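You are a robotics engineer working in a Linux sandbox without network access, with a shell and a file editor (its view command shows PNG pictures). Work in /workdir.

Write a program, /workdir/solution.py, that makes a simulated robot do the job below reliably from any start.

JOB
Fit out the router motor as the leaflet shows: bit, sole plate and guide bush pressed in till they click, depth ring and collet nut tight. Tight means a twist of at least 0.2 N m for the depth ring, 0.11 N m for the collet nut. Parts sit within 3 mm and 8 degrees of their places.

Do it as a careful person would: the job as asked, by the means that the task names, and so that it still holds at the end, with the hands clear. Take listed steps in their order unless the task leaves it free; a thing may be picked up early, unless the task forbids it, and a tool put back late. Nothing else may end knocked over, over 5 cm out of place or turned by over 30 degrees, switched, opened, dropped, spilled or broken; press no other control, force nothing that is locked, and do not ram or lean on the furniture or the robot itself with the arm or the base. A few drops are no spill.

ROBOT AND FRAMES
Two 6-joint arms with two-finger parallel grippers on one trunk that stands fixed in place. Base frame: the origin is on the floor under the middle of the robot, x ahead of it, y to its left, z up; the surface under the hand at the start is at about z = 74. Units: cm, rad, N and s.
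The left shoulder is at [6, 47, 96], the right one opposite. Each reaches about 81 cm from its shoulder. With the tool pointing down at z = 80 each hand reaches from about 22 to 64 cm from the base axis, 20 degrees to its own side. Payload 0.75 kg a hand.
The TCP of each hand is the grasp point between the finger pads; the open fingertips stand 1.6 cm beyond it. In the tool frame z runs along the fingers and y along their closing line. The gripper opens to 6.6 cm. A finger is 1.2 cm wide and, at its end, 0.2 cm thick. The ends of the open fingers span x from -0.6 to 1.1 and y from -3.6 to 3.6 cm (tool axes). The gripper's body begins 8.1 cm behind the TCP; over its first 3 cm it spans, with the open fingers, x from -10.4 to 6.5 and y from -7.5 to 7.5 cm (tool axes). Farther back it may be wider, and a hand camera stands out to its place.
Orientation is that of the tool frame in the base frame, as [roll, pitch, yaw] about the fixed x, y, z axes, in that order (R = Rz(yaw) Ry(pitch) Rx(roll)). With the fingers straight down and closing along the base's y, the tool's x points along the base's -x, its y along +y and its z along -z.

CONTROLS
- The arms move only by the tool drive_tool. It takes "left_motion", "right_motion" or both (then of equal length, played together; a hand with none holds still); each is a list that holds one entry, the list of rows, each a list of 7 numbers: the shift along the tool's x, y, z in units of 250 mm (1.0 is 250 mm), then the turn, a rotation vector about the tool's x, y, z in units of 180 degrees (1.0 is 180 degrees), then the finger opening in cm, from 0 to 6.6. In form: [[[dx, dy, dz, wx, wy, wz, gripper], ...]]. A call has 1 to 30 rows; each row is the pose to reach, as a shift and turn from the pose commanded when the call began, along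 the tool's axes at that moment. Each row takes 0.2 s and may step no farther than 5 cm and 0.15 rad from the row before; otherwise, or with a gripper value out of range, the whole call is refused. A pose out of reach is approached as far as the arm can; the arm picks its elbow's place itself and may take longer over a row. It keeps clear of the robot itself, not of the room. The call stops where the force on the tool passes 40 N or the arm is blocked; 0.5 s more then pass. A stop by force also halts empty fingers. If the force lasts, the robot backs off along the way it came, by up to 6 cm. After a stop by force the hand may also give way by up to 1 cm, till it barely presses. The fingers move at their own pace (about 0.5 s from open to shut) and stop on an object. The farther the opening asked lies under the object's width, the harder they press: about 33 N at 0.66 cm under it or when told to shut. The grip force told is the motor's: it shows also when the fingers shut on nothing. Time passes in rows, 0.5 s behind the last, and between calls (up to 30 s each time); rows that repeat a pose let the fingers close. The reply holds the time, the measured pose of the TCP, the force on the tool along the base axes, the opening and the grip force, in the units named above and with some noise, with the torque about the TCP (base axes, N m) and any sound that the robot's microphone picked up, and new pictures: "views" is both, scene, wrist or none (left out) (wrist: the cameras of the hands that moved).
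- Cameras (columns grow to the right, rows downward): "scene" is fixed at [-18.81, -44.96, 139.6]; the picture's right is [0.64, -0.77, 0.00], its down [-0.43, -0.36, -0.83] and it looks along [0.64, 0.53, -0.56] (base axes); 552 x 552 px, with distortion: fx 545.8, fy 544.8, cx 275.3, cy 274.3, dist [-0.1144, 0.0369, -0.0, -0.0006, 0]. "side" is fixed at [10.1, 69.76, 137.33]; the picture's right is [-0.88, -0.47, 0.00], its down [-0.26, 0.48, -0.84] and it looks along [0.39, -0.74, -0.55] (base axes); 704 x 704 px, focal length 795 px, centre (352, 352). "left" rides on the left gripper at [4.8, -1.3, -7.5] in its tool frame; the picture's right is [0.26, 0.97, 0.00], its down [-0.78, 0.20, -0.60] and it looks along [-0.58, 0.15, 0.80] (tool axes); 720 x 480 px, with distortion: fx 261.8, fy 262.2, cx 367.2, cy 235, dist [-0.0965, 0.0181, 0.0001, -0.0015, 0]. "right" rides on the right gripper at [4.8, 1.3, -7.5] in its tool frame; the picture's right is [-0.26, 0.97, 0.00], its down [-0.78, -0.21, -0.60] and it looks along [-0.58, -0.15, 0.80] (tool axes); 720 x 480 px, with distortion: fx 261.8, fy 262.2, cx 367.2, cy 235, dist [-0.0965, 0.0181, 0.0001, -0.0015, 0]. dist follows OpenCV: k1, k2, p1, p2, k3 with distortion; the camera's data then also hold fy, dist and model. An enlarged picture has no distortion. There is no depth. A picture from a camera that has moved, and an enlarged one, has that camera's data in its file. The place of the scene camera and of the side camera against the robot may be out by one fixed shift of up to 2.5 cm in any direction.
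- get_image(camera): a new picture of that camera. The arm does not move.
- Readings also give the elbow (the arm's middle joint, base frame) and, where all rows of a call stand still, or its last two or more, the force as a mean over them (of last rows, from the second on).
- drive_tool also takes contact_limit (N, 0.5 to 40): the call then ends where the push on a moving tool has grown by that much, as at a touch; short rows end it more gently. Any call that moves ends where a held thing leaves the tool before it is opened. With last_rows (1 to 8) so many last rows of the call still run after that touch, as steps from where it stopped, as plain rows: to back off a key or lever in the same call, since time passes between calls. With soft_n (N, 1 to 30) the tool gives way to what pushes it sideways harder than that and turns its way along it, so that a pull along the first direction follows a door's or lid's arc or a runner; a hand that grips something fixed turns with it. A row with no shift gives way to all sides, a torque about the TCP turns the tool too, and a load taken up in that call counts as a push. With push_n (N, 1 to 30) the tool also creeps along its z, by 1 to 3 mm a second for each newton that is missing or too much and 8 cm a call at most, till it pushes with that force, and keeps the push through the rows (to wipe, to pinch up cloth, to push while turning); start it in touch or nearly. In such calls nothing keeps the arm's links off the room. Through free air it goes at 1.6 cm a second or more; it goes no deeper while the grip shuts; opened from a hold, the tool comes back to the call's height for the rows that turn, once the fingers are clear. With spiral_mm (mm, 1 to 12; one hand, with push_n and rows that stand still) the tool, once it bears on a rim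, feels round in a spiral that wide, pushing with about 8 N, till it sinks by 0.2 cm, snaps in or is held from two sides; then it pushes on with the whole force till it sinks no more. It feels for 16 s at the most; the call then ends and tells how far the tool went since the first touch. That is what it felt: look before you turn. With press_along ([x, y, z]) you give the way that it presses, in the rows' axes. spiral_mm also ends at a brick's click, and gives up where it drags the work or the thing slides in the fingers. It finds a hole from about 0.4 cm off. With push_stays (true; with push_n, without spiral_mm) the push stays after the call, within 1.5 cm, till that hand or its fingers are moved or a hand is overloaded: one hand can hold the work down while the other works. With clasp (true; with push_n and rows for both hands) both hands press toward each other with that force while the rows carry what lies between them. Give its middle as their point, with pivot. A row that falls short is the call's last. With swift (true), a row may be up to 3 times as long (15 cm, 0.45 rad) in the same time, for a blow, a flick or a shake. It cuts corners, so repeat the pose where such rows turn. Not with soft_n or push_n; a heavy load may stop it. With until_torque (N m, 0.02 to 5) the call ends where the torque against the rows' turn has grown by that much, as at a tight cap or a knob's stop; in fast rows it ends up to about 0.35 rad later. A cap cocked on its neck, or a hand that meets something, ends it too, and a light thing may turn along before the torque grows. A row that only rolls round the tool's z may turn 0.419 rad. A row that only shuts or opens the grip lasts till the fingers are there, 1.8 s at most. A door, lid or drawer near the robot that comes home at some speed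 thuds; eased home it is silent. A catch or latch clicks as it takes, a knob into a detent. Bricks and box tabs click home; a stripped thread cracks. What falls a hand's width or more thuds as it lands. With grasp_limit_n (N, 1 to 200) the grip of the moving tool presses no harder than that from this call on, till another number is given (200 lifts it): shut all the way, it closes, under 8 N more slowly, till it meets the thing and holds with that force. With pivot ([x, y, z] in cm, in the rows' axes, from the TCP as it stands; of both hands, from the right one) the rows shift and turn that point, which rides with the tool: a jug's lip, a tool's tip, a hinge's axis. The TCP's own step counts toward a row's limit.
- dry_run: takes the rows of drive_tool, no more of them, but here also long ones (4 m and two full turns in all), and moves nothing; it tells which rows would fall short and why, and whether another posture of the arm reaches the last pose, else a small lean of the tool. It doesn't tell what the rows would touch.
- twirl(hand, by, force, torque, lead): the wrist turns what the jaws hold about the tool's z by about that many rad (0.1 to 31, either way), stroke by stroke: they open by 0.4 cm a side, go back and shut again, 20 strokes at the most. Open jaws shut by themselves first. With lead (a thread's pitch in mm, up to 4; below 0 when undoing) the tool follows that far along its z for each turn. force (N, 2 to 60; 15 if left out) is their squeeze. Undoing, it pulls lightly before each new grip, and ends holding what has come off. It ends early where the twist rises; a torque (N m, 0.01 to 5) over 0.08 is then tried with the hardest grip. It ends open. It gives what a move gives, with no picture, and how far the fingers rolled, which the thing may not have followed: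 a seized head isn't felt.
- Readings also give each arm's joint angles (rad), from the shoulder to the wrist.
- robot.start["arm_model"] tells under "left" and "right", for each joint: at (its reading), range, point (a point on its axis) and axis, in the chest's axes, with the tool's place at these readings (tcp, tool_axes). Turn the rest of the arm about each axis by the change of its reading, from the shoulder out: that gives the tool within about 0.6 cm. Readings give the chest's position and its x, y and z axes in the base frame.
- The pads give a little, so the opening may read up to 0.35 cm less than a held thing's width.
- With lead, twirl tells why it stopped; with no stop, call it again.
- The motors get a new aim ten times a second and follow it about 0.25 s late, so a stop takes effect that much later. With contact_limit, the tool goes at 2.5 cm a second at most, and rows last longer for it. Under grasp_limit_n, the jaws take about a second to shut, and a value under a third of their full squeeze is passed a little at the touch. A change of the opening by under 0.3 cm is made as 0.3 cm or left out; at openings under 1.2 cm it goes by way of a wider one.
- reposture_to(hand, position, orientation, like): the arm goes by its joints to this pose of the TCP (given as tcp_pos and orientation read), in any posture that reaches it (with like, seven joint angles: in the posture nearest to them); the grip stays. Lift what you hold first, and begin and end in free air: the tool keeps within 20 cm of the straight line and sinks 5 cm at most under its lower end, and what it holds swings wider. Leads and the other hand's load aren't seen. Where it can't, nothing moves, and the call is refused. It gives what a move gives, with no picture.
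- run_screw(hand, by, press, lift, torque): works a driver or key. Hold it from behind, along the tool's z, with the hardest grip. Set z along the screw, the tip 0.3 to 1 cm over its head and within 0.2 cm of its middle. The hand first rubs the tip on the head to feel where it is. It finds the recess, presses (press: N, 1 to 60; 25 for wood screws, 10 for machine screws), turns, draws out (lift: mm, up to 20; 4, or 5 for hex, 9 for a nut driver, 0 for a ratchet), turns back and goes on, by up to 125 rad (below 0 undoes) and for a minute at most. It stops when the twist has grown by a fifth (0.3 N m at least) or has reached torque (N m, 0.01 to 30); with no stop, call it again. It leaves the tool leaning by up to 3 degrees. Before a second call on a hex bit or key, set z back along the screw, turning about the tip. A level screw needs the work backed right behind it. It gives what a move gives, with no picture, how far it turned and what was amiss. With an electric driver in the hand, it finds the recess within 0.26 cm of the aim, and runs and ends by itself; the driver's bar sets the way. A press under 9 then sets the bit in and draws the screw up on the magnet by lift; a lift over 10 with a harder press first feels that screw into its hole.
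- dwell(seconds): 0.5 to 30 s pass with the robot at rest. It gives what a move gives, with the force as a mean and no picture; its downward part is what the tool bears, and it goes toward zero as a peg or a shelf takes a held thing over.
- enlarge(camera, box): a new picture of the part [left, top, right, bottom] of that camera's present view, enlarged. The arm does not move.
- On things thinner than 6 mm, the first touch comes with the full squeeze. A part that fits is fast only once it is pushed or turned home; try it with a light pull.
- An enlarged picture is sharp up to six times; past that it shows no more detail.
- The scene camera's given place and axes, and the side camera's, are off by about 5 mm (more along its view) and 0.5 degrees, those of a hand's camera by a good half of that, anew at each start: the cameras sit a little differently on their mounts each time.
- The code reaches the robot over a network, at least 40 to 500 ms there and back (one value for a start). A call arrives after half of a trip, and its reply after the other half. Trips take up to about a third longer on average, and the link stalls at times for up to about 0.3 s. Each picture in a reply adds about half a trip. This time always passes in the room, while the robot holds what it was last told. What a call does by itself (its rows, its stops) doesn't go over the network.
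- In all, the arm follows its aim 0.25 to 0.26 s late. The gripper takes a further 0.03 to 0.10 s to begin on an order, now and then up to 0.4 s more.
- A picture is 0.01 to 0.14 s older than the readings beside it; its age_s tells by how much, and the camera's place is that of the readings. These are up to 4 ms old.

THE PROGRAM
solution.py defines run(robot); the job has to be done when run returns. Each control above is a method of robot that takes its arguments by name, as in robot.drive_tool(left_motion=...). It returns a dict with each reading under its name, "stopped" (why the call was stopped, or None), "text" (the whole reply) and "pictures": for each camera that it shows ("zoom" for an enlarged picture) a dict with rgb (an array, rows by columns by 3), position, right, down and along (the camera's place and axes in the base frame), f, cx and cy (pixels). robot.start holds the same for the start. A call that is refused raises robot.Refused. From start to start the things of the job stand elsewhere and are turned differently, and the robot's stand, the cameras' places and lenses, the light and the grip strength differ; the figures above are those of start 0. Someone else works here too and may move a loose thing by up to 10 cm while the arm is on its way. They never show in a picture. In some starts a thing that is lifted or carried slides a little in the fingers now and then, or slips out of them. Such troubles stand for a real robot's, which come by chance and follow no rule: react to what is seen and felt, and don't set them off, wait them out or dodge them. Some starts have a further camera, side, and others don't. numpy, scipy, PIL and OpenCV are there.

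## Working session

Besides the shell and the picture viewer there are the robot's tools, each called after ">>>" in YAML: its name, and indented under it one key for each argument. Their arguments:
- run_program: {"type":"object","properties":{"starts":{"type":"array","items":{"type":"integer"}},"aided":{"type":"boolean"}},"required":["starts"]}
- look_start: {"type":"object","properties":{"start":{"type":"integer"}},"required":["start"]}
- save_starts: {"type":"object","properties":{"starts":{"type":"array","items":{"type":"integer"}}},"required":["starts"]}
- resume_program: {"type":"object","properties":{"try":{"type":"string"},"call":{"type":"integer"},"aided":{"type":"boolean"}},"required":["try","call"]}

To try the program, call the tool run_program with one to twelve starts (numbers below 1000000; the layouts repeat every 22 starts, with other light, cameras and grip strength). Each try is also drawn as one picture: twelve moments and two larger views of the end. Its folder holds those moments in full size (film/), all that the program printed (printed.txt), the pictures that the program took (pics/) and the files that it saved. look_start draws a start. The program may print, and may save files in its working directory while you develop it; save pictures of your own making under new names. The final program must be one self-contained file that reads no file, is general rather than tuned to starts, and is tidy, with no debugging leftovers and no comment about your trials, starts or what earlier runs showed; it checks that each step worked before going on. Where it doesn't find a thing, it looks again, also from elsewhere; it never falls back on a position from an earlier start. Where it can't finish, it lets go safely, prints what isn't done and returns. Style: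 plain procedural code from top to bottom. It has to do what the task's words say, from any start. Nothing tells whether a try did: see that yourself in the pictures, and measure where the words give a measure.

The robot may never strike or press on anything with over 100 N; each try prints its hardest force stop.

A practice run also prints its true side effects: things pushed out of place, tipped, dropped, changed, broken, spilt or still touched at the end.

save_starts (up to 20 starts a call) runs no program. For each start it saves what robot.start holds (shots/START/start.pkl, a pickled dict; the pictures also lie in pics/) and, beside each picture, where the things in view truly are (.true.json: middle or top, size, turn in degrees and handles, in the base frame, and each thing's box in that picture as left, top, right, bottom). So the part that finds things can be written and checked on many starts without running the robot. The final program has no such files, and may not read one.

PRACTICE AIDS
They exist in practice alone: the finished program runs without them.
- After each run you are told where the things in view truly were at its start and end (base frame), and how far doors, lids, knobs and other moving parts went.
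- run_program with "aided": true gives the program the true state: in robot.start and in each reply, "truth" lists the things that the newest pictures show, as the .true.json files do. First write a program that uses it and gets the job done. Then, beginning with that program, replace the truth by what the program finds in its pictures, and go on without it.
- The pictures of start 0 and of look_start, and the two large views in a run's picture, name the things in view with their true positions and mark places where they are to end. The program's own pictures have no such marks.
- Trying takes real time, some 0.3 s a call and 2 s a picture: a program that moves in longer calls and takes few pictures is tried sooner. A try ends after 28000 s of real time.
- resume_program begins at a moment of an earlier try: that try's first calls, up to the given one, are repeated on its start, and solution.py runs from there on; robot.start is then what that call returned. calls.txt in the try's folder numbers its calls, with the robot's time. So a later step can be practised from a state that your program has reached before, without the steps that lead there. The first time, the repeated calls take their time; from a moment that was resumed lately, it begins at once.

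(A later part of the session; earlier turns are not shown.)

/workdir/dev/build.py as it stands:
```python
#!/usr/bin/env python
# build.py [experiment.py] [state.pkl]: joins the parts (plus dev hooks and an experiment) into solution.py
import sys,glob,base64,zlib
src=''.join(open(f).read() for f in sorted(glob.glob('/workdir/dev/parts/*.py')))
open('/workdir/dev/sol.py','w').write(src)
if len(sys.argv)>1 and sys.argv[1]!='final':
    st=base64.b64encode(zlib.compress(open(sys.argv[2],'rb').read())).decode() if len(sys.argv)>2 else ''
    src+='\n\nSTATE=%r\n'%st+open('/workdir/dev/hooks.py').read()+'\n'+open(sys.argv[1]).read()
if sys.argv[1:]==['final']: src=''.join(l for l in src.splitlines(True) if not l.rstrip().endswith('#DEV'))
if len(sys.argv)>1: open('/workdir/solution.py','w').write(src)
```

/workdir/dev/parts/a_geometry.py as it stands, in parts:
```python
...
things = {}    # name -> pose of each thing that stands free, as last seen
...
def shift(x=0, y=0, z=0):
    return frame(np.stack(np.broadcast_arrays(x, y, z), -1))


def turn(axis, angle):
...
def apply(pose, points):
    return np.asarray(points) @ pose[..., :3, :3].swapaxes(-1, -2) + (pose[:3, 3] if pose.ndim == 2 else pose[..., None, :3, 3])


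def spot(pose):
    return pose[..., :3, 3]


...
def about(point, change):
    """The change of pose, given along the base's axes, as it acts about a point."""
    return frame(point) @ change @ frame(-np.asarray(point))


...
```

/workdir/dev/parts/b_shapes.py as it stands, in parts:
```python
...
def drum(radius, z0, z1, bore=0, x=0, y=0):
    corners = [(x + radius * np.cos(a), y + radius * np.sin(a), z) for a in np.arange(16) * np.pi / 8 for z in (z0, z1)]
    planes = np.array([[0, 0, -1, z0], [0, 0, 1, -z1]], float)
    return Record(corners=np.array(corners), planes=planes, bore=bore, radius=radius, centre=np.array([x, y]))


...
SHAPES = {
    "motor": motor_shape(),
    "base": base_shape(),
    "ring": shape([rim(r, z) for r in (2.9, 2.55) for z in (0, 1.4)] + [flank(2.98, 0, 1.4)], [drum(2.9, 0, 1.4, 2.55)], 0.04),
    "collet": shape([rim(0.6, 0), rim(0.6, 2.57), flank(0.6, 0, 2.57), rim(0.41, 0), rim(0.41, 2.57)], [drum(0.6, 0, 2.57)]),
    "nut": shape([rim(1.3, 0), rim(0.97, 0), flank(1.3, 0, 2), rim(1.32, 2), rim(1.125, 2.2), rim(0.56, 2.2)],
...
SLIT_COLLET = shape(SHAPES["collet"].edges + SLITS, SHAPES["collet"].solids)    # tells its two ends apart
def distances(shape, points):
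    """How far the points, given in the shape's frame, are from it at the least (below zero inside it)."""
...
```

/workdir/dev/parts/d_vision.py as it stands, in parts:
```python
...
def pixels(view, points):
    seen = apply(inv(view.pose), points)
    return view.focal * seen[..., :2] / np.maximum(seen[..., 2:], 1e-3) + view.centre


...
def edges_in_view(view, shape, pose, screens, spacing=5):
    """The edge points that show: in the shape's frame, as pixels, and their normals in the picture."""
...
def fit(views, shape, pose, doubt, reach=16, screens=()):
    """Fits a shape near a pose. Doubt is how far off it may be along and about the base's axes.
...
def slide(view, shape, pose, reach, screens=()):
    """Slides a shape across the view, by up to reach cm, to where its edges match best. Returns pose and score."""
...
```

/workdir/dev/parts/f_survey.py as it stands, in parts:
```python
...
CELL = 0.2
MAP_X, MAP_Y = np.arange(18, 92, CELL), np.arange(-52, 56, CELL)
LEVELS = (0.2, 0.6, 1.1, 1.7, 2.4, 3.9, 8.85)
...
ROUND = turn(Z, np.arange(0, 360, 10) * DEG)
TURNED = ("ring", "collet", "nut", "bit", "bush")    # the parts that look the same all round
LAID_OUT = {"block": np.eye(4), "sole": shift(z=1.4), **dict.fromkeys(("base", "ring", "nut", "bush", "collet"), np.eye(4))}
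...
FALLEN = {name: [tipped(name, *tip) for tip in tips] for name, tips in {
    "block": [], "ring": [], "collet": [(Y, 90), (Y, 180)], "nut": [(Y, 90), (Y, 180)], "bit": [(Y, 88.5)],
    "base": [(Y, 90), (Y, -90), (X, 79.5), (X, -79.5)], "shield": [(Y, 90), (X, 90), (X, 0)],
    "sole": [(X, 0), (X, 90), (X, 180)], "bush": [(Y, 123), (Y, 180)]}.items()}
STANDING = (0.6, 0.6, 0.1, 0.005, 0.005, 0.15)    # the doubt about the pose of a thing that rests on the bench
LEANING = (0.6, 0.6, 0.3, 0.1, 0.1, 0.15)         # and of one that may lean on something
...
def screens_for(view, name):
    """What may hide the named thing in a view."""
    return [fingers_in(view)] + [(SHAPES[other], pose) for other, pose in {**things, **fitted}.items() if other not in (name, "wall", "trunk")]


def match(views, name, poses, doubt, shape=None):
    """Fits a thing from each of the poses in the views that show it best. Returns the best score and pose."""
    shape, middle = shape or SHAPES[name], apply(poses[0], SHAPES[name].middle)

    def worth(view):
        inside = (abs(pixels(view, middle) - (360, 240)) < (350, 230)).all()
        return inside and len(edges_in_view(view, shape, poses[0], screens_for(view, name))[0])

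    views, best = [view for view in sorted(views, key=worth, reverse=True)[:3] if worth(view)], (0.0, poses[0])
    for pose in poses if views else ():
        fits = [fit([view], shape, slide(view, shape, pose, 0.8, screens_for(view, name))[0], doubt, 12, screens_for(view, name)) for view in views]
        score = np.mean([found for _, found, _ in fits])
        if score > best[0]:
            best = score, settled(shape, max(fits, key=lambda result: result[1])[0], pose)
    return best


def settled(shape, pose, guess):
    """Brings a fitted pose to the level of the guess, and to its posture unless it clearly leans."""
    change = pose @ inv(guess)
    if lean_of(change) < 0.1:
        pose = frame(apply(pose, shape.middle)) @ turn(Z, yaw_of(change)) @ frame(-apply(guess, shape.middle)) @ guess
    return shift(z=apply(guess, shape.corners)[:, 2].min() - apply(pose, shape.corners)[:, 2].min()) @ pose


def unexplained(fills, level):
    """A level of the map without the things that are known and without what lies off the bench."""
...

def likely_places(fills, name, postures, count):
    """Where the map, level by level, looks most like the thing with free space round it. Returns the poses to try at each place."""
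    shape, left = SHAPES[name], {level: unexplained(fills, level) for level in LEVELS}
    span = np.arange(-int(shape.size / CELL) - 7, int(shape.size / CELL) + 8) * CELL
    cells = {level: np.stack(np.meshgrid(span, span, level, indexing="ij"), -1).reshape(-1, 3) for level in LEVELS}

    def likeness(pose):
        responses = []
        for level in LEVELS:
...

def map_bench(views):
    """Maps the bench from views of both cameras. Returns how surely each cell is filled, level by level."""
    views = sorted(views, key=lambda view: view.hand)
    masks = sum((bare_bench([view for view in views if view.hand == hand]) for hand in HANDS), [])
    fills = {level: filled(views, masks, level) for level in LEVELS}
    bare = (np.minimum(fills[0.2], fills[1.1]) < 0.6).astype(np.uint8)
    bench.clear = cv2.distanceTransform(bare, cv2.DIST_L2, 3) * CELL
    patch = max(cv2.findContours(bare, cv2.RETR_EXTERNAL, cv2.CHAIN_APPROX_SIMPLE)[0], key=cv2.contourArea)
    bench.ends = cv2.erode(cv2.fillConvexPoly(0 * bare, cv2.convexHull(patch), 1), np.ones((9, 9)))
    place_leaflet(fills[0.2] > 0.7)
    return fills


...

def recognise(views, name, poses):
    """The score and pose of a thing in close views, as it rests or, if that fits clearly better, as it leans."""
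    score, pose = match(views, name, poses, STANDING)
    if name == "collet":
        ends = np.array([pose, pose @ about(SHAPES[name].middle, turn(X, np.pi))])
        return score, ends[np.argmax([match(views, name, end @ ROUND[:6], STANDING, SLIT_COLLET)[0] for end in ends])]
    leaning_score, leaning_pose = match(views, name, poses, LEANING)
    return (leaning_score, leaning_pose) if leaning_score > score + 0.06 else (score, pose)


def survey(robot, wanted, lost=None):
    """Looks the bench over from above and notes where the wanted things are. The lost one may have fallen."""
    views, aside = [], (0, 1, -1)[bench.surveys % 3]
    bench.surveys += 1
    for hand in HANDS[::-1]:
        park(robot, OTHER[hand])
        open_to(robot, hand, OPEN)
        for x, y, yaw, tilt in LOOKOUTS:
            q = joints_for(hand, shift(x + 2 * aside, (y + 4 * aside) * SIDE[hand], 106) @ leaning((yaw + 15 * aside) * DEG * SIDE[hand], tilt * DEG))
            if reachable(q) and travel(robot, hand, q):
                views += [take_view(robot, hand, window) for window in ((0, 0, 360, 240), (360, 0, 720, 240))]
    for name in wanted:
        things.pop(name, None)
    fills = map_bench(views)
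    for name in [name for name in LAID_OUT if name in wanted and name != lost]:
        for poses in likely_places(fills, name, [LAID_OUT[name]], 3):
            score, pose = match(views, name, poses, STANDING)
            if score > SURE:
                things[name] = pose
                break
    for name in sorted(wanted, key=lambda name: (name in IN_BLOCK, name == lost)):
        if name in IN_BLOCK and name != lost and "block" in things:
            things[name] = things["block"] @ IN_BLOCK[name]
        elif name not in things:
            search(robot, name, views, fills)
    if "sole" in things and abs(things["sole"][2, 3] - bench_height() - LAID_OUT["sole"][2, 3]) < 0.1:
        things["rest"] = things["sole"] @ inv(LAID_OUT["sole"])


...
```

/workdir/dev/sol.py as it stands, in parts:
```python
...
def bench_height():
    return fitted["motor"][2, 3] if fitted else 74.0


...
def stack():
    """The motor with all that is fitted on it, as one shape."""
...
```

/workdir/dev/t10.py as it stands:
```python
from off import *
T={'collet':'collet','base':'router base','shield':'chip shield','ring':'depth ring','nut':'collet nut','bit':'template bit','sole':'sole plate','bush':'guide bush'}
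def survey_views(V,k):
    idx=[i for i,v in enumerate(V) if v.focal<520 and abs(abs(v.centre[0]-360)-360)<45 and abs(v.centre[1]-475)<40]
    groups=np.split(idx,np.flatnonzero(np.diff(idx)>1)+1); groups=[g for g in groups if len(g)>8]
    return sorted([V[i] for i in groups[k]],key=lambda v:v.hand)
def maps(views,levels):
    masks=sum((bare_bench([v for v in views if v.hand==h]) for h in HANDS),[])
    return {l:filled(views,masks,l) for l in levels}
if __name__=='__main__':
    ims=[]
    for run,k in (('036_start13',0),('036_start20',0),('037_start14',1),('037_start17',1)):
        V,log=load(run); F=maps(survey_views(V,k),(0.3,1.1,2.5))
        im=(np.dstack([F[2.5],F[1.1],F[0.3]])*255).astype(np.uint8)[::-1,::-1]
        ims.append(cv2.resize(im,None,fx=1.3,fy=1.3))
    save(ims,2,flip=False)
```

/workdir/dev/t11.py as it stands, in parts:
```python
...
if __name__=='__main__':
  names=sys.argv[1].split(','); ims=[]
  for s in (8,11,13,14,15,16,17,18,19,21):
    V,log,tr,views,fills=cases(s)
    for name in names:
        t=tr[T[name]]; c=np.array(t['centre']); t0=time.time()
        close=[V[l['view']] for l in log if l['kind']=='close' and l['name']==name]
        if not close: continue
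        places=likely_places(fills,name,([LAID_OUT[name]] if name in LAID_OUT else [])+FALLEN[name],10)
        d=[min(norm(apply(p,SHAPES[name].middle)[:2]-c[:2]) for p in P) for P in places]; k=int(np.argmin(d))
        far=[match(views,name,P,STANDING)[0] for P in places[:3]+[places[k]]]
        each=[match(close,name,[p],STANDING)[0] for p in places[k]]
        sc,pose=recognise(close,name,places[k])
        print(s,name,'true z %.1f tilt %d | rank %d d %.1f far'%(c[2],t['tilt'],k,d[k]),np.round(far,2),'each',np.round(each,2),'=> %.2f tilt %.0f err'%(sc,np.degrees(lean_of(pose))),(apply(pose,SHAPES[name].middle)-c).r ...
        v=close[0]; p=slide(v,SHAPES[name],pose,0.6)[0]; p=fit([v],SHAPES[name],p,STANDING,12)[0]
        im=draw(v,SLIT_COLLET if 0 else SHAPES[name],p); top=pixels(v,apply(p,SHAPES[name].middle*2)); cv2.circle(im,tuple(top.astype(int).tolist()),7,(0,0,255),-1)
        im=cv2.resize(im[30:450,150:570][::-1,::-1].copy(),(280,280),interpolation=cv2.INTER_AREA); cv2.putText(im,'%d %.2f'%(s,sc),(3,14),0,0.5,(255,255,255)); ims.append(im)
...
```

View /workdir/tmp/a.png

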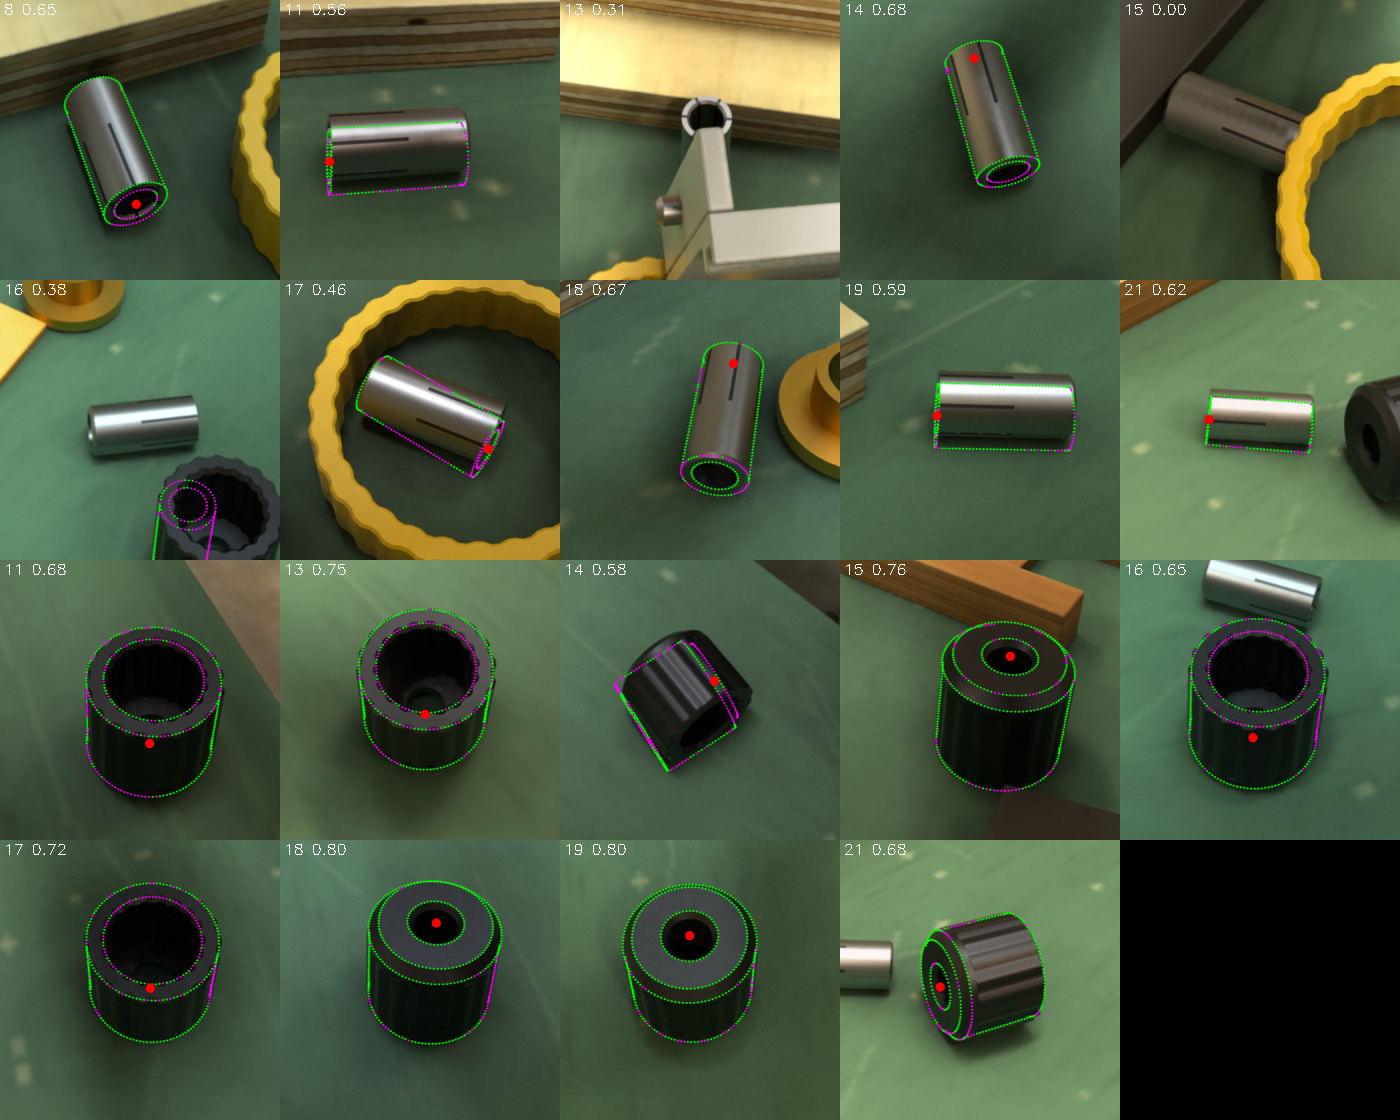

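```bash
cd /workdir/dev && python - <<'E'
s=open('parts/f_survey.py').read()
def cut(a,b,new):
    global s
    i=s.index(a); j=s.index(b,i); s=s[:i]+new+s[j:]
cut('def match(','def settled','''def match(views, name, poses, doubt, shape=None, tries=4):
    """Fits a thing from the likeliest of the poses in the views that show it best. Returns the best score and pose."""
    shape, middle = shape or SHAPES[name], apply(poses[0], SHAPES[name].middle)

    def worth(view):
        inside = (abs(pixels(view, middle) - (360, 240)) < (350, 230)).all()
        return inside and len(edges_in_view(view, shape, poses[0], screens_for(view, name))[0])

    views, best = [view for view in sorted(views, key=worth, reverse=True)[:3] if worth(view)], (0.0, poses[0])
    screens = [screens_for(view, name) for view in views]
    slid = [[slide(view, shape, pose, 0.5 + shape.size / 4, hiding) for view, hiding in zip(views, screens)] for pose in poses]
    for index in np.argsort([-sum(score for _, score in starts) for starts in slid])[:tries if views else 0]:
        fits = [fit([view], shape, start, doubt, 10, hiding) for view, hiding, (start, _) in zip(views, screens, slid[index])]
        score = np.mean([found for _, found, _ in fits])
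        if score > best[0]:
            best = score, settled(shape, max(fits, key=lambda result: result[1])[0], poses[index])
    return best


''')
cut('def likely_places','def map_bench','''def headed(name, postures):
    """The postures turned to every heading that makes a difference."""
    return np.vstack([ROUND[:1 if name in TURNED and abs(posture[2, 2]) > 0.99 else 36] @ posture for posture in postures])


def likely_places(fills, name, postures, count):
    """Where the map, level by level, looks most like the thing with free space round it. Returns the poses to try at each place."""
    shape, left = SHAPES[name], {level: unexplained(fills, level) for level in LEVELS}
    span = np.arange(-int(shape.size / CELL) - 7, int(shape.size / CELL) + 8) * CELL
    poses, likeness, places = headed(name, postures), -9, []
    for pose in poses[::2] if len(poses) > 36 else poses[:18]:
        responses = []
        for level in LEVELS:
            cells = np.stack(np.meshgrid(span, span, level, indexing="ij"), -1).reshape(-1, 3)
            away = distances(shape, apply(inv(pose), cells)).reshape(len(span), -1)
            inside, around = away < 0.05, (away > 0.3) & (away < 1.2)
            if inside.any():
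                responses.append(cv2.filter2D(left[level], -1, inside / inside.sum() - around / around.sum()))
        likeness = np.maximum(likeness, np.mean(responses, 0))
    for _ in range(count):
        row, column = np.unravel_index(likeness.argmax(), likeness.shape)
        cv2.circle(likeness, (int(column), int(row)), int(shape.size / CELL) + 4, -9, -1)
        places.append(shift(MAP_X[row], MAP_Y[column], bench_height()) @ poses)
    return places


''')
cut('def recognise','def survey','''def recognise(views, name, poses):
    """The score and pose of a thing in close views, as it rests or, if that fits clearly better, as it leans."""
    shape = SHAPES[name]
    score, pose = match(views, name, poses, STANDING, tries=10)
    if name == "collet":
        ends = np.array([pose, pose @ about(shape.middle, turn(X, np.pi))])
        return match(views, name, np.vstack(ends[:, None] @ ROUND[:6]), STANDING, SLIT_COLLET, 12)
    leaning_score, leaning_pose = match(views, name, poses, LEANING, tries=10)
    return (leaning_score, leaning_pose) if leaning_score > score + 0.06 else (score, pose)


''')
open('parts/f_survey.py','w').write(s)
E
python build.py
python - <<'E'
s=open('/workdir/dev/t11.py').read()
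s=s.replace("        places=likely","""        for o in names_all:
            things.pop('x'+o,None)
            if o!=name and tr[T[o]]['centre'][2]>70:
                SHAPES['x'+o]=shape([],[drum(RAD[o],0,tr[T[o]]['foot_top_z'][1]-74)]); things['x'+o]=shift(*tr[T[o]]['centre'][:2],74)@shift(*OFF)
        places=likely""").replace("names=sys.argv","names_all=list(T); RAD=dict(ring=2.9,collet=1.2,nut=1.4,bit=2.5,base=5,shield=2.8,sole=4.2,bush=1.45); names=sys.argv")
s=s.replace("    for name in names:\n","    OFF=(spot(things['block'])-tr['collet block']['centre'])[:2]\n    for name in names:\n")
s=s.replace("        d=[min","        for o in names_all: things.pop('x'+o,None)\n        d=[min")
s=s.replace("each=[match(close,name,[p],STANDING)[0] for p in places[k]]","each=[match(close,name,[places[k][0]@inv(headed(name,ALL)[0])@q for q in headed(name,[p])],STANDING)[0] for p in ALL]")
s=s.replace("places=likely_places(fills,name,([LAID_OUT[name]] if name in LAID_OUT else [])+FALLEN[name],10)","ALL=([LAID_OUT[name]] if name in LAID_OUT else [])+FALLEN[name]; places=likely_places(fills,name,ALL,10)")
s=s.replace("p=slide(v,SHAPES[name],pose,0.6)[0]; p=fit([v],SHAPES[name],p,STANDING,12)[0]","sh=SLIT_COLLET if name=='collet' else SHAPES[name]; p=slide(v,sh,pose,0.6)[0]; p=fit([v],sh,p,STANDING,10)[0]").replace("SLIT_COLLET if 0 else SHAPES[name]","sh")
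open('/workdir/dev/t11.py','w').write(s)
E
cat > two.sh <<'E'
(python t11.py $1 a > ../tmp/a.txt 2>&1 &  python t11.py $2 b > ../tmp/b.txt 2>&1; wait); cat ../tmp/a.txt ../tmp/b.txt; python -c "
import cv2,numpy as np;cv2.imwrite('/workdir/tmp/a.png',np.vstack([cv2.imread('/workdir/tmp/%s.png'%k) for k in 'ab']))"
E
sh two.sh collet,nut bit,bush,ring
```

```text
8 collet true z 74.6 tilt 90 | rank 0 d 0.5 far [0.71 0.56 0.37 0.71] each [0.39 0.66 0.39] => 0.67 tilt 90 err [ 0.4 -0.2 -0.2] 2s
11 collet true z 74.6 tilt 90 | rank 0 d 0.4 far [0.77 0.47 0.58 0.77] each [0.34 0.59 0.34] => 0.70 tilt 90 err [ 0.   0.4 -0.2] 2s
11 nut true z 75.1 tilt 180 | rank 0 d 0.4 far [0.82 0.47 0.46 0.82] each [0.56 0.5  0.67] => 0.67 tilt 180 err [-0.   0.5 -0.2] 3s
13 collet true z 75.3 tilt 0 | rank 0 d 0.3 far [0.72 0.66 0.63 0.72] each [0.66 0.53 0.66] => 0.68 tilt 0 err [-0.   0.1 -0.2] 2s
13 nut true z 75.1 tilt 180 | rank 0 d 0.2 far [0.85 0.28 0.25 0.85] each [0.62 0.52 0.75] => 0.75 tilt 180 err [-0.2  0.  -0.2] 3s
14 collet true z 74.6 tilt 90 | rank 0 d 0.5 far [0.81 0.17 0.64 0.81] each [0.39 0.68 0.38] => 0.71 tilt 90 err [ 0.3 -0.5 -0.2] 2s
14 nut true z 75.3 tilt 90 | rank 0 d 0.4 far [0.74 0.14 0.52 0.74] each [0.44 0.68 0.42] => 0.68 tilt 90 err [ 0.2 -0.4 -0.2] 3s
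15 collet true z 74.6 tilt 90 | rank 7 d 25.3 far [0.32 0.28 0.39 0.38] each [0. 0. 0.] => 0.00 tilt 0 err [-25.3  -1.2   0.6] 1s
15 nut true z 75.1 tilt 0 | rank 0 d 0.5 far [0.79 0.51 0.27 0.79] each [0.76 0.56 0.6 ] => 0.76 tilt 0 err [ 0.4 -0.5 -0.1] 2s
16 collet true z 74.6 tilt 90 | rank 8 d 7.2 far [0.74 0.38 0.34 0.5 ] each [0. 0. 0.] => 0.00 tilt 0 err [-7.2  0.4  0.7] 1s
16 nut true z 75.1 tilt 180 | rank 0 d 0.4 far [0.8  0.47 0.48 0.8 ] each [0.55 0.51 0.65] => 0.65 tilt 180 err [-0.3  0.2  0. ] 3s
17 collet true z 74.6 tilt 90 | rank 4 d 5.5 far [0.59 0.59 0.53 0.64] each [0.29 0.34 0.29] => 0.45 tilt 90 err [ 3.8  3.1 -0.2] 2s
17 nut true z 75.1 tilt 180 | rank 0 d 0.4 far [0.84 0.39 0.51 0.84] each [0.57 0.55 0.72] => 0.72 tilt 180 err [-0.3 -0.1 -0.2] 2s
18 collet true z 74.6 tilt 90 | rank 0 d 0.6 far [0.77 0.56 0.49 0.77] each [0.36 0.67 0.35] => 0.70 tilt 90 err [-0.4 -0.2 -0. ] 2s
18 nut true z 75.1 tilt 0 | rank 0 d 0.5 far [0.8  0.42 0.51 0.8 ] each [0.8  0.48 0.63] => 0.80 tilt 0 err [-0.3 -0.  -0. ] 3s
19 collet true z 74.6 tilt 90 | rank 0 d 0.4 far [0.71 0.61 0.68 0.71] each [0.36 0.59 0.37] => 0.61 tilt 90 err [-0.1 -0.5 -0.2] 3s
19 nut true z 75.1 tilt 0 | rank 0 d 0.4 far [0.79 0.54 0.4  0.79] each [0.8  0.57 0.65] => 0.80 tilt 0 err [ 0.1 -0.3 -0.2] 3s
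21 collet true z 74.6 tilt 90 | rank 0 d 0.1 far [0.51 0.55 0.63 0.51] each [0.29 0.63 0.3 ] => 0.74 tilt 90 err [ 0.1  0.  -0.1] 2s
21 nut true z 75.3 tilt 90 | rank 0 d 0.3 far [0.81 0.42 0.47 0.81] each [0.46 0.72 0.45] => 0.73 tilt 90 err [-0.   0.2 -0.1] 3s
8 bit true z 74.5 tilt 90 | rank 0 d 0.6 far [0.73 0.4  0.54 0.73] each [0.74] => 0.74 tilt 88 err [ 0.2 -0.7 -0.2] 2s
8 bush true z 74.7 tilt 0 | rank 2 d 2.2 far [0.45 0.39 0.54 0.54] each [0.22 0.3  0.25] => 0.30 tilt 123 err [-0.6  1.3  0.2] 3s
8 ring true z 74.7 tilt 0 | rank 0 d 0.7 far [0.75 0.2  0.43 0.75] each [0.8] => 0.80 tilt 0 err [ 0.5 -0.3 -0.2] 0s
11 bit true z 74.5 tilt 90 | rank 0 d 0.5 far [0.75 0.77 0.46 0.75] each [0.75] => 0.75 tilt 88 err [-0.1  0.5 -0.2] 2s
11 bush true z 74.7 tilt 0 | rank 0 d 0.4 far [0.79 0.46 0.39 0.79] each [0.81 0.45 0.73] => 0.81 tilt 0 err [ 0.1  0.4 -0.3] 2s
11 ring true z 74.7 tilt 180 | rank 0 d 0.5 far [0.79 0.42 0.44 0.79] each [0.81] => 0.81 tilt 0 err [-0.5  0.5 -0.2] 0s
13 bit true z 74.5 tilt 90 | rank 0 d 0.2 far [0.77 0.56 0.56 0.77] each [0.77] => 0.77 tilt 88 err [-0.   0.1 -0.2] 2s
13 bush true z 74.7 tilt 0 | rank 0 d 0.4 far [0.83 0.37 0.55 0.83] each [0.82 0.41 0.69] => 0.82 tilt 0 err [-0.1  0.1 -0.2] 3s
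13 ring true z 74.7 tilt 0 | rank 0 d 0.3 far [0.66 0.44 0.38 0.66] each [0.76] => 0.76 tilt 0 err [-0.3  0.1 -0.2] 0s
14 bit true z 74.5 tilt 90 | rank 0 d 0.5 far [0.78 0.15 0.48 0.78] each [0.77] => 0.77 tilt 88 err [ 0.2 -0.6 -0.3] 2s
14 bush true z 74.7 tilt 0 | rank 0 d 0.3 far [0.79 0.15 0.61 0.79] each [0.76 0.4  0.68] => 0.76 tilt 0 err [ 0.2 -0.4 -0.3] 3s
14 ring true z 74.7 tilt 0 | rank 0 d 0.6 far [0.76 0.36 0.3  0.76] each [0.8] => 0.80 tilt 0 err [ 0.5 -0.4 -0.2] 0s
15 bit true z 74.5 tilt 90 | rank 0 d 0.4 far [0.77 0.44 0.42 0.77] each [0.68] => 0.68 tilt 88 err [ 0.4 -0.2 -0.1] 2s
15 bush true z 74.7 tilt 0 | rank 0 d 0.4 far [0.8  0.48 0.33 0.8 ] each [0.79 0.45 0.71] => 0.79 tilt 0 err [ 0.4 -0.2 -0.1] 3s
15 ring true z 74.7 tilt 180 | rank 0 d 0.4 far [0.79 0.21 0.22 0.79] each [0.81] => 0.81 tilt 0 err [ 0.2 -0.3 -0.1] 0s
16 bit true z 74.5 tilt 90 | rank 0 d 0.9 far [0.71 0.45 0.43 0.71] each [0.55] => 0.55 tilt 88 err [-0.5  0.3  0. ] 2s
16 bush true z 74.7 tilt 0 | rank 0 d 0.4 far [0.78 0.33 0.39 0.78] each [0.77 0.41 0.7 ] => 0.77 tilt 0 err [-0.3  0.2 -0. ] 3s
16 ring true z 74.7 tilt 0 | rank 0 d 0.6 far [0.78 0.25 0.24 0.78] each [0.74] => 0.74 tilt 0 err [-0.3  0.2  0. ] 0s
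17 bit true z 74.5 tilt 88 | rank 9 d 20.4 far [0.   0.   0.   0.44] each [0.] => 0.00 tilt 88 err [-20.4   0.   -0.2] 1s
17 bush true z 74.7 tilt 0 | rank 0 d 0.3 far [0.79 0.51 0.37 0.79] each [0.74 0.46 0.73] => 0.74 tilt 0 err [-0.3 -0.2 -0.3] 2s
17 ring true z 74.7 tilt 0 | rank 0 d 0.4 far [0.8  0.27 0.35 0.8 ] each [0.82] => 0.82 tilt 0 err [-0.2 -0.3 -0.2] 0s
18 bit true z 74.5 tilt 90 | rank 0 d 0.9 far [0.75 0.64 0.53 0.75] each [0.6] => 0.60 tilt 88 err [-0.5 -0.3 -0. ] 2s
18 bush true z 74.7 tilt 0 | rank 0 d 0.9 far [0.82 0.69 0.62 0.82] each [0.81 0.38 0.67] => 0.81 tilt 0 err [-0.5 -0.3 -0.1] 3s
18 ring true z 74.7 tilt 0 | rank 0 d 0.6 far [0.8  0.37 0.37 0.8 ] each [0.81] => 0.81 tilt 0 err [-0.3 -0.3 -0. ] 0s
19 bit true z 74.5 tilt 90 | rank 6 d 24.3 far [0.49 0.49 0.53 0.52] each [0.] => 0.00 tilt 88 err [-24.3   0.7  -0.2] 1s
19 bush true z 74.7 tilt 0 | rank 0 d 0.4 far [0.81 0.46 0.41 0.81] each [0.78 0.41 0.63] => 0.78 tilt 0 err [ 0.1 -0.4 -0.2] 3s
19 ring true z 74.7 tilt 0 | rank 0 d 0.3 far [0.8  0.3  0.28 0.8 ] each [0.79] => 0.79 tilt 0 err [-0.1 -0.4 -0.2] 0s
21 bit true z 74.5 tilt 90 | rank 0 d 0.2 far [0.77 0.57 0.54 0.77] each [0.63] => 0.63 tilt 88 err [ 0.1  0.1 -0.1] 2s
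21 bush true z 74.7 tilt 0 | rank 0 d 0.1 far [0.84 0.5  0.44 0.84] each [0.83 0.44 0.68] => 0.83 tilt 0 err [-0.1  0.1 -0.2] 3s
21 ring true z 74.7 tilt 0 | rank 0 d 0.1 far [0.8  0.31 0.25 0.8 ] each [0.81] => 0.81 tilt 0 err [-0.1  0.1 -0.1] 0s
```

```bash
cd /workdir/dev && sed -i 's/"bush": \[(Y, 123), (Y, 180)\]/"bush": [(Y, 123)]/' parts/f_survey.py && python build.py && sh two.sh base,bit shield,sole | grep -v " bit "
```

```text
8 base true z 77.6 tilt 86 | rank 0 d 0.9 far [0.54 0.35 0.33 0.54] each [0.29 0.39 0.43 0.33 0.35] => 0.57 tilt 86 err [ 0.3 -0.  -0.4] 25s
11 base true z 77.7 tilt 79 | rank 0 d 0.6 far [0.8  0.46 0.44 0.8 ] each [0.34 0.36 0.32 0.82 0.76] => 0.82 tilt 80 err [ 0.1  0.5 -0.2] 23s
13 base true z 77.5 tilt 83 | rank 0 d 0.5 far [0.51 0.43 0.27 0.51] each [0.33 0.42 0.39 0.39 0.41] => 0.51 tilt 83 err [-0.3  0.1  0.7] 23s
14 base true z 77.7 tilt 138 | rank 0 d 6.3 far [0.39 0.46 0.38 0.39] each [0.28 0.29 0.28 0.31 0.32] => 0.31 tilt 80 err [ 8.   0.5 -0.2] 23s
15 base true z 76.9 tilt 90 | rank 0 d 0.4 far [0.78 0.2  0.21 0.78] each [0.37 0.61 0.81 0.43 0.41] => 0.81 tilt 90 err [ 0.5 -0.2 -0.1] 19s
16 base true z 76.9 tilt 90 | rank 0 d 0.6 far [0.74 0.48 0.44 0.74] each [0.34 0.76 0.61 0.38 0.35] => 0.76 tilt 90 err [-0.4  0.3  0. ] 25s
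17 base true z 77.7 tilt 79 | rank 0 d 0.3 far [0.81 0.29 0.45 0.81] each [0.42 0.35 0.36 0.75 0.82] => 0.82 tilt 80 err [-0.2 -0.2 -0.2] 23s
18 base true z 77.7 tilt 79 | rank 0 d 0.5 far [0.82 0.46 0.25 0.82] each [0.31 0.32 0.33 0.76 0.66] => 0.76 tilt 80 err [-0.2 -0.5 -0. ] 19s
19 base true z 76.9 tilt 90 | rank 0 d 0.6 far [0.78 0.3  0.39 0.78] each [0.35 0.65 0.78 0.4  0.39] => 0.78 tilt 90 err [ 0.4 -0.4 -0.2] 22s
21 base true z 77.8 tilt 78 | rank 0 d 0.3 far [0.51 0.3  0.26 0.51] each [0.31 0.34 0.33 0.34 0.39] => 0.39 tilt 80 err [-0.1 -0.2 -0.2] 23s
8 shield true z 74.1 tilt 90 | rank 0 d 0.4 far [0.82 0.36 0.25 0.82] each [0.73 0.24 0.24] => 0.73 tilt 90 err [ 0.2 -0.1 -0.2] 6s
8 sole true z 75.5 tilt 14 | rank 0 d 0.5 far [0.68 0.48 0.42 0.68] each [0.31 0.43 0.17 0.42] => 0.77 tilt 13 err [ 0.6 -0.2 -0.3] 7s
11 shield true z 74.1 tilt 90 | rank 0 d 1.0 far [0.84 0.37 0.46 0.84] each [0.85 0.36 0.33] => 0.85 tilt 90 err [-0.2  0.7 -0.2] 5s
11 sole true z 74.4 tilt 0 | rank 0 d 0.7 far [0.8  0.53 0.38 0.8 ] each [0.53 0.8  0.31 0.73] => 0.80 tilt 0 err [-0.3  0.6 -0.2] 7s
13 shield true z 76.3 tilt 90 | rank 0 d 0.4 far [0.81 0.32 0.46 0.81] each [0.38 0.85 0.73] => 0.85 tilt 90 err [-0.1  0.1 -0.2] 5s
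13 sole true z 75.8 tilt 0 | rank 0 d 0.3 far [0.73 0.28 0.35 0.73] each [0.8  0.79 0.47 0.73] => 0.80 tilt 0 err [-0.2  0.1 -0.2] 6s
14 shield true z 75.9 tilt 90 | rank 8 d 31.5 far [0.   0.   0.14 0.32] each [0. 0. 0.] => 0.00 tilt 90 err [31.5  1.1 -2. ] 2s
14 sole true z 74.4 tilt 0 | rank 0 d 0.7 far [0.82 0.59 0.15 0.82] each [0.68 0.77 0.32 0.73] => 0.77 tilt 0 err [ 0.4 -0.5 -0.3] 6s
15 shield true z 74.1 tilt 90 | rank 0 d 0.4 far [0.85 0.3  0.33 0.85] each [0.79 0.35 0.35] => 0.79 tilt 90 err [ 0.3 -0.2 -0.1] 6s
15 sole true z 74.4 tilt 0 | rank 0 d 0.4 far [0.79 0.27 0.29 0.79] each [0.45 0.76 0.29 0.69] => 0.76 tilt 0 err [ 0.4 -0.2 -0.1] 7s
16 shield true z 74.1 tilt 90 | rank 0 d 0.4 far [0.83 0.4  0.42 0.83] each [0.71 0.27 0.27] => 0.78 tilt 90 err [-0.2  0.3  0.1] 6s
16 sole true z 75.6 tilt 13 | rank 2 d 0.8 far [0.17 0.43 0.57 0.57] each [0.42 0.41 0.26 0.49] => 0.74 tilt 13 err [-0.5  0.2 -0. ] 7s
17 shield true z 74.7 tilt 97 | rank 8 d 2.1 far [0.   0.   0.   0.62] each [0.29 0.36 0.35] => 0.36 tilt 90 err [-1.5  0.8  1.4] 5s
17 sole true z 74.4 tilt 0 | rank 0 d 0.7 far [0.8  0.29 0.35 0.8 ] each [0.58 0.78 0.34 0.71] => 0.78 tilt 0 err [-0.1 -0.1 -0.2] 9s
18 shield true z 76.3 tilt 90 | rank 0 d 0.5 far [0.82 0.48 0.28 0.82] each [0.32 0.84 0.65] => 0.84 tilt 90 err [-0.4 -0.4 -0. ] 6s
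18 sole true z 74.4 tilt 0 | rank 0 d 0.5 far [0.82 0.48 0.4  0.82] each [0.65 0.77 0.26 0.71] => 0.77 tilt 0 err [-0.3 -0.4 -0. ] 9s
19 shield true z 74.8 tilt 93 | rank 5 d 1.9 far [0.54 0.53 0.51 0.64] each [0.51 0.53 0.51] => 0.51 tilt 90 err [-0.3  0.4 -0.8] 5s
19 sole true z 74.4 tilt 0 | rank 0 d 0.9 far [0.8  0.22 0.59 0.8 ] each [0.79 0.81 0.31 0.74] => 0.81 tilt 0 err [ 0.3 -0.8 -0.2] 7s
21 shield true z 75.9 tilt 90 | rank 2 d 28.8 far [0.18 0.28 0.43 0.43] each [0. 0. 0.] => 0.00 tilt 90 err [28.8  0.  -1.9] 3s
21 sole true z 75.8 tilt 0 | rank 0 d 0.3 far [0.71 0.11 0.46 0.71] each [0.71 0.59 0.27 0.55] => 0.71 tilt 0 err [-0.1  0.1 -0.1] 8s
```

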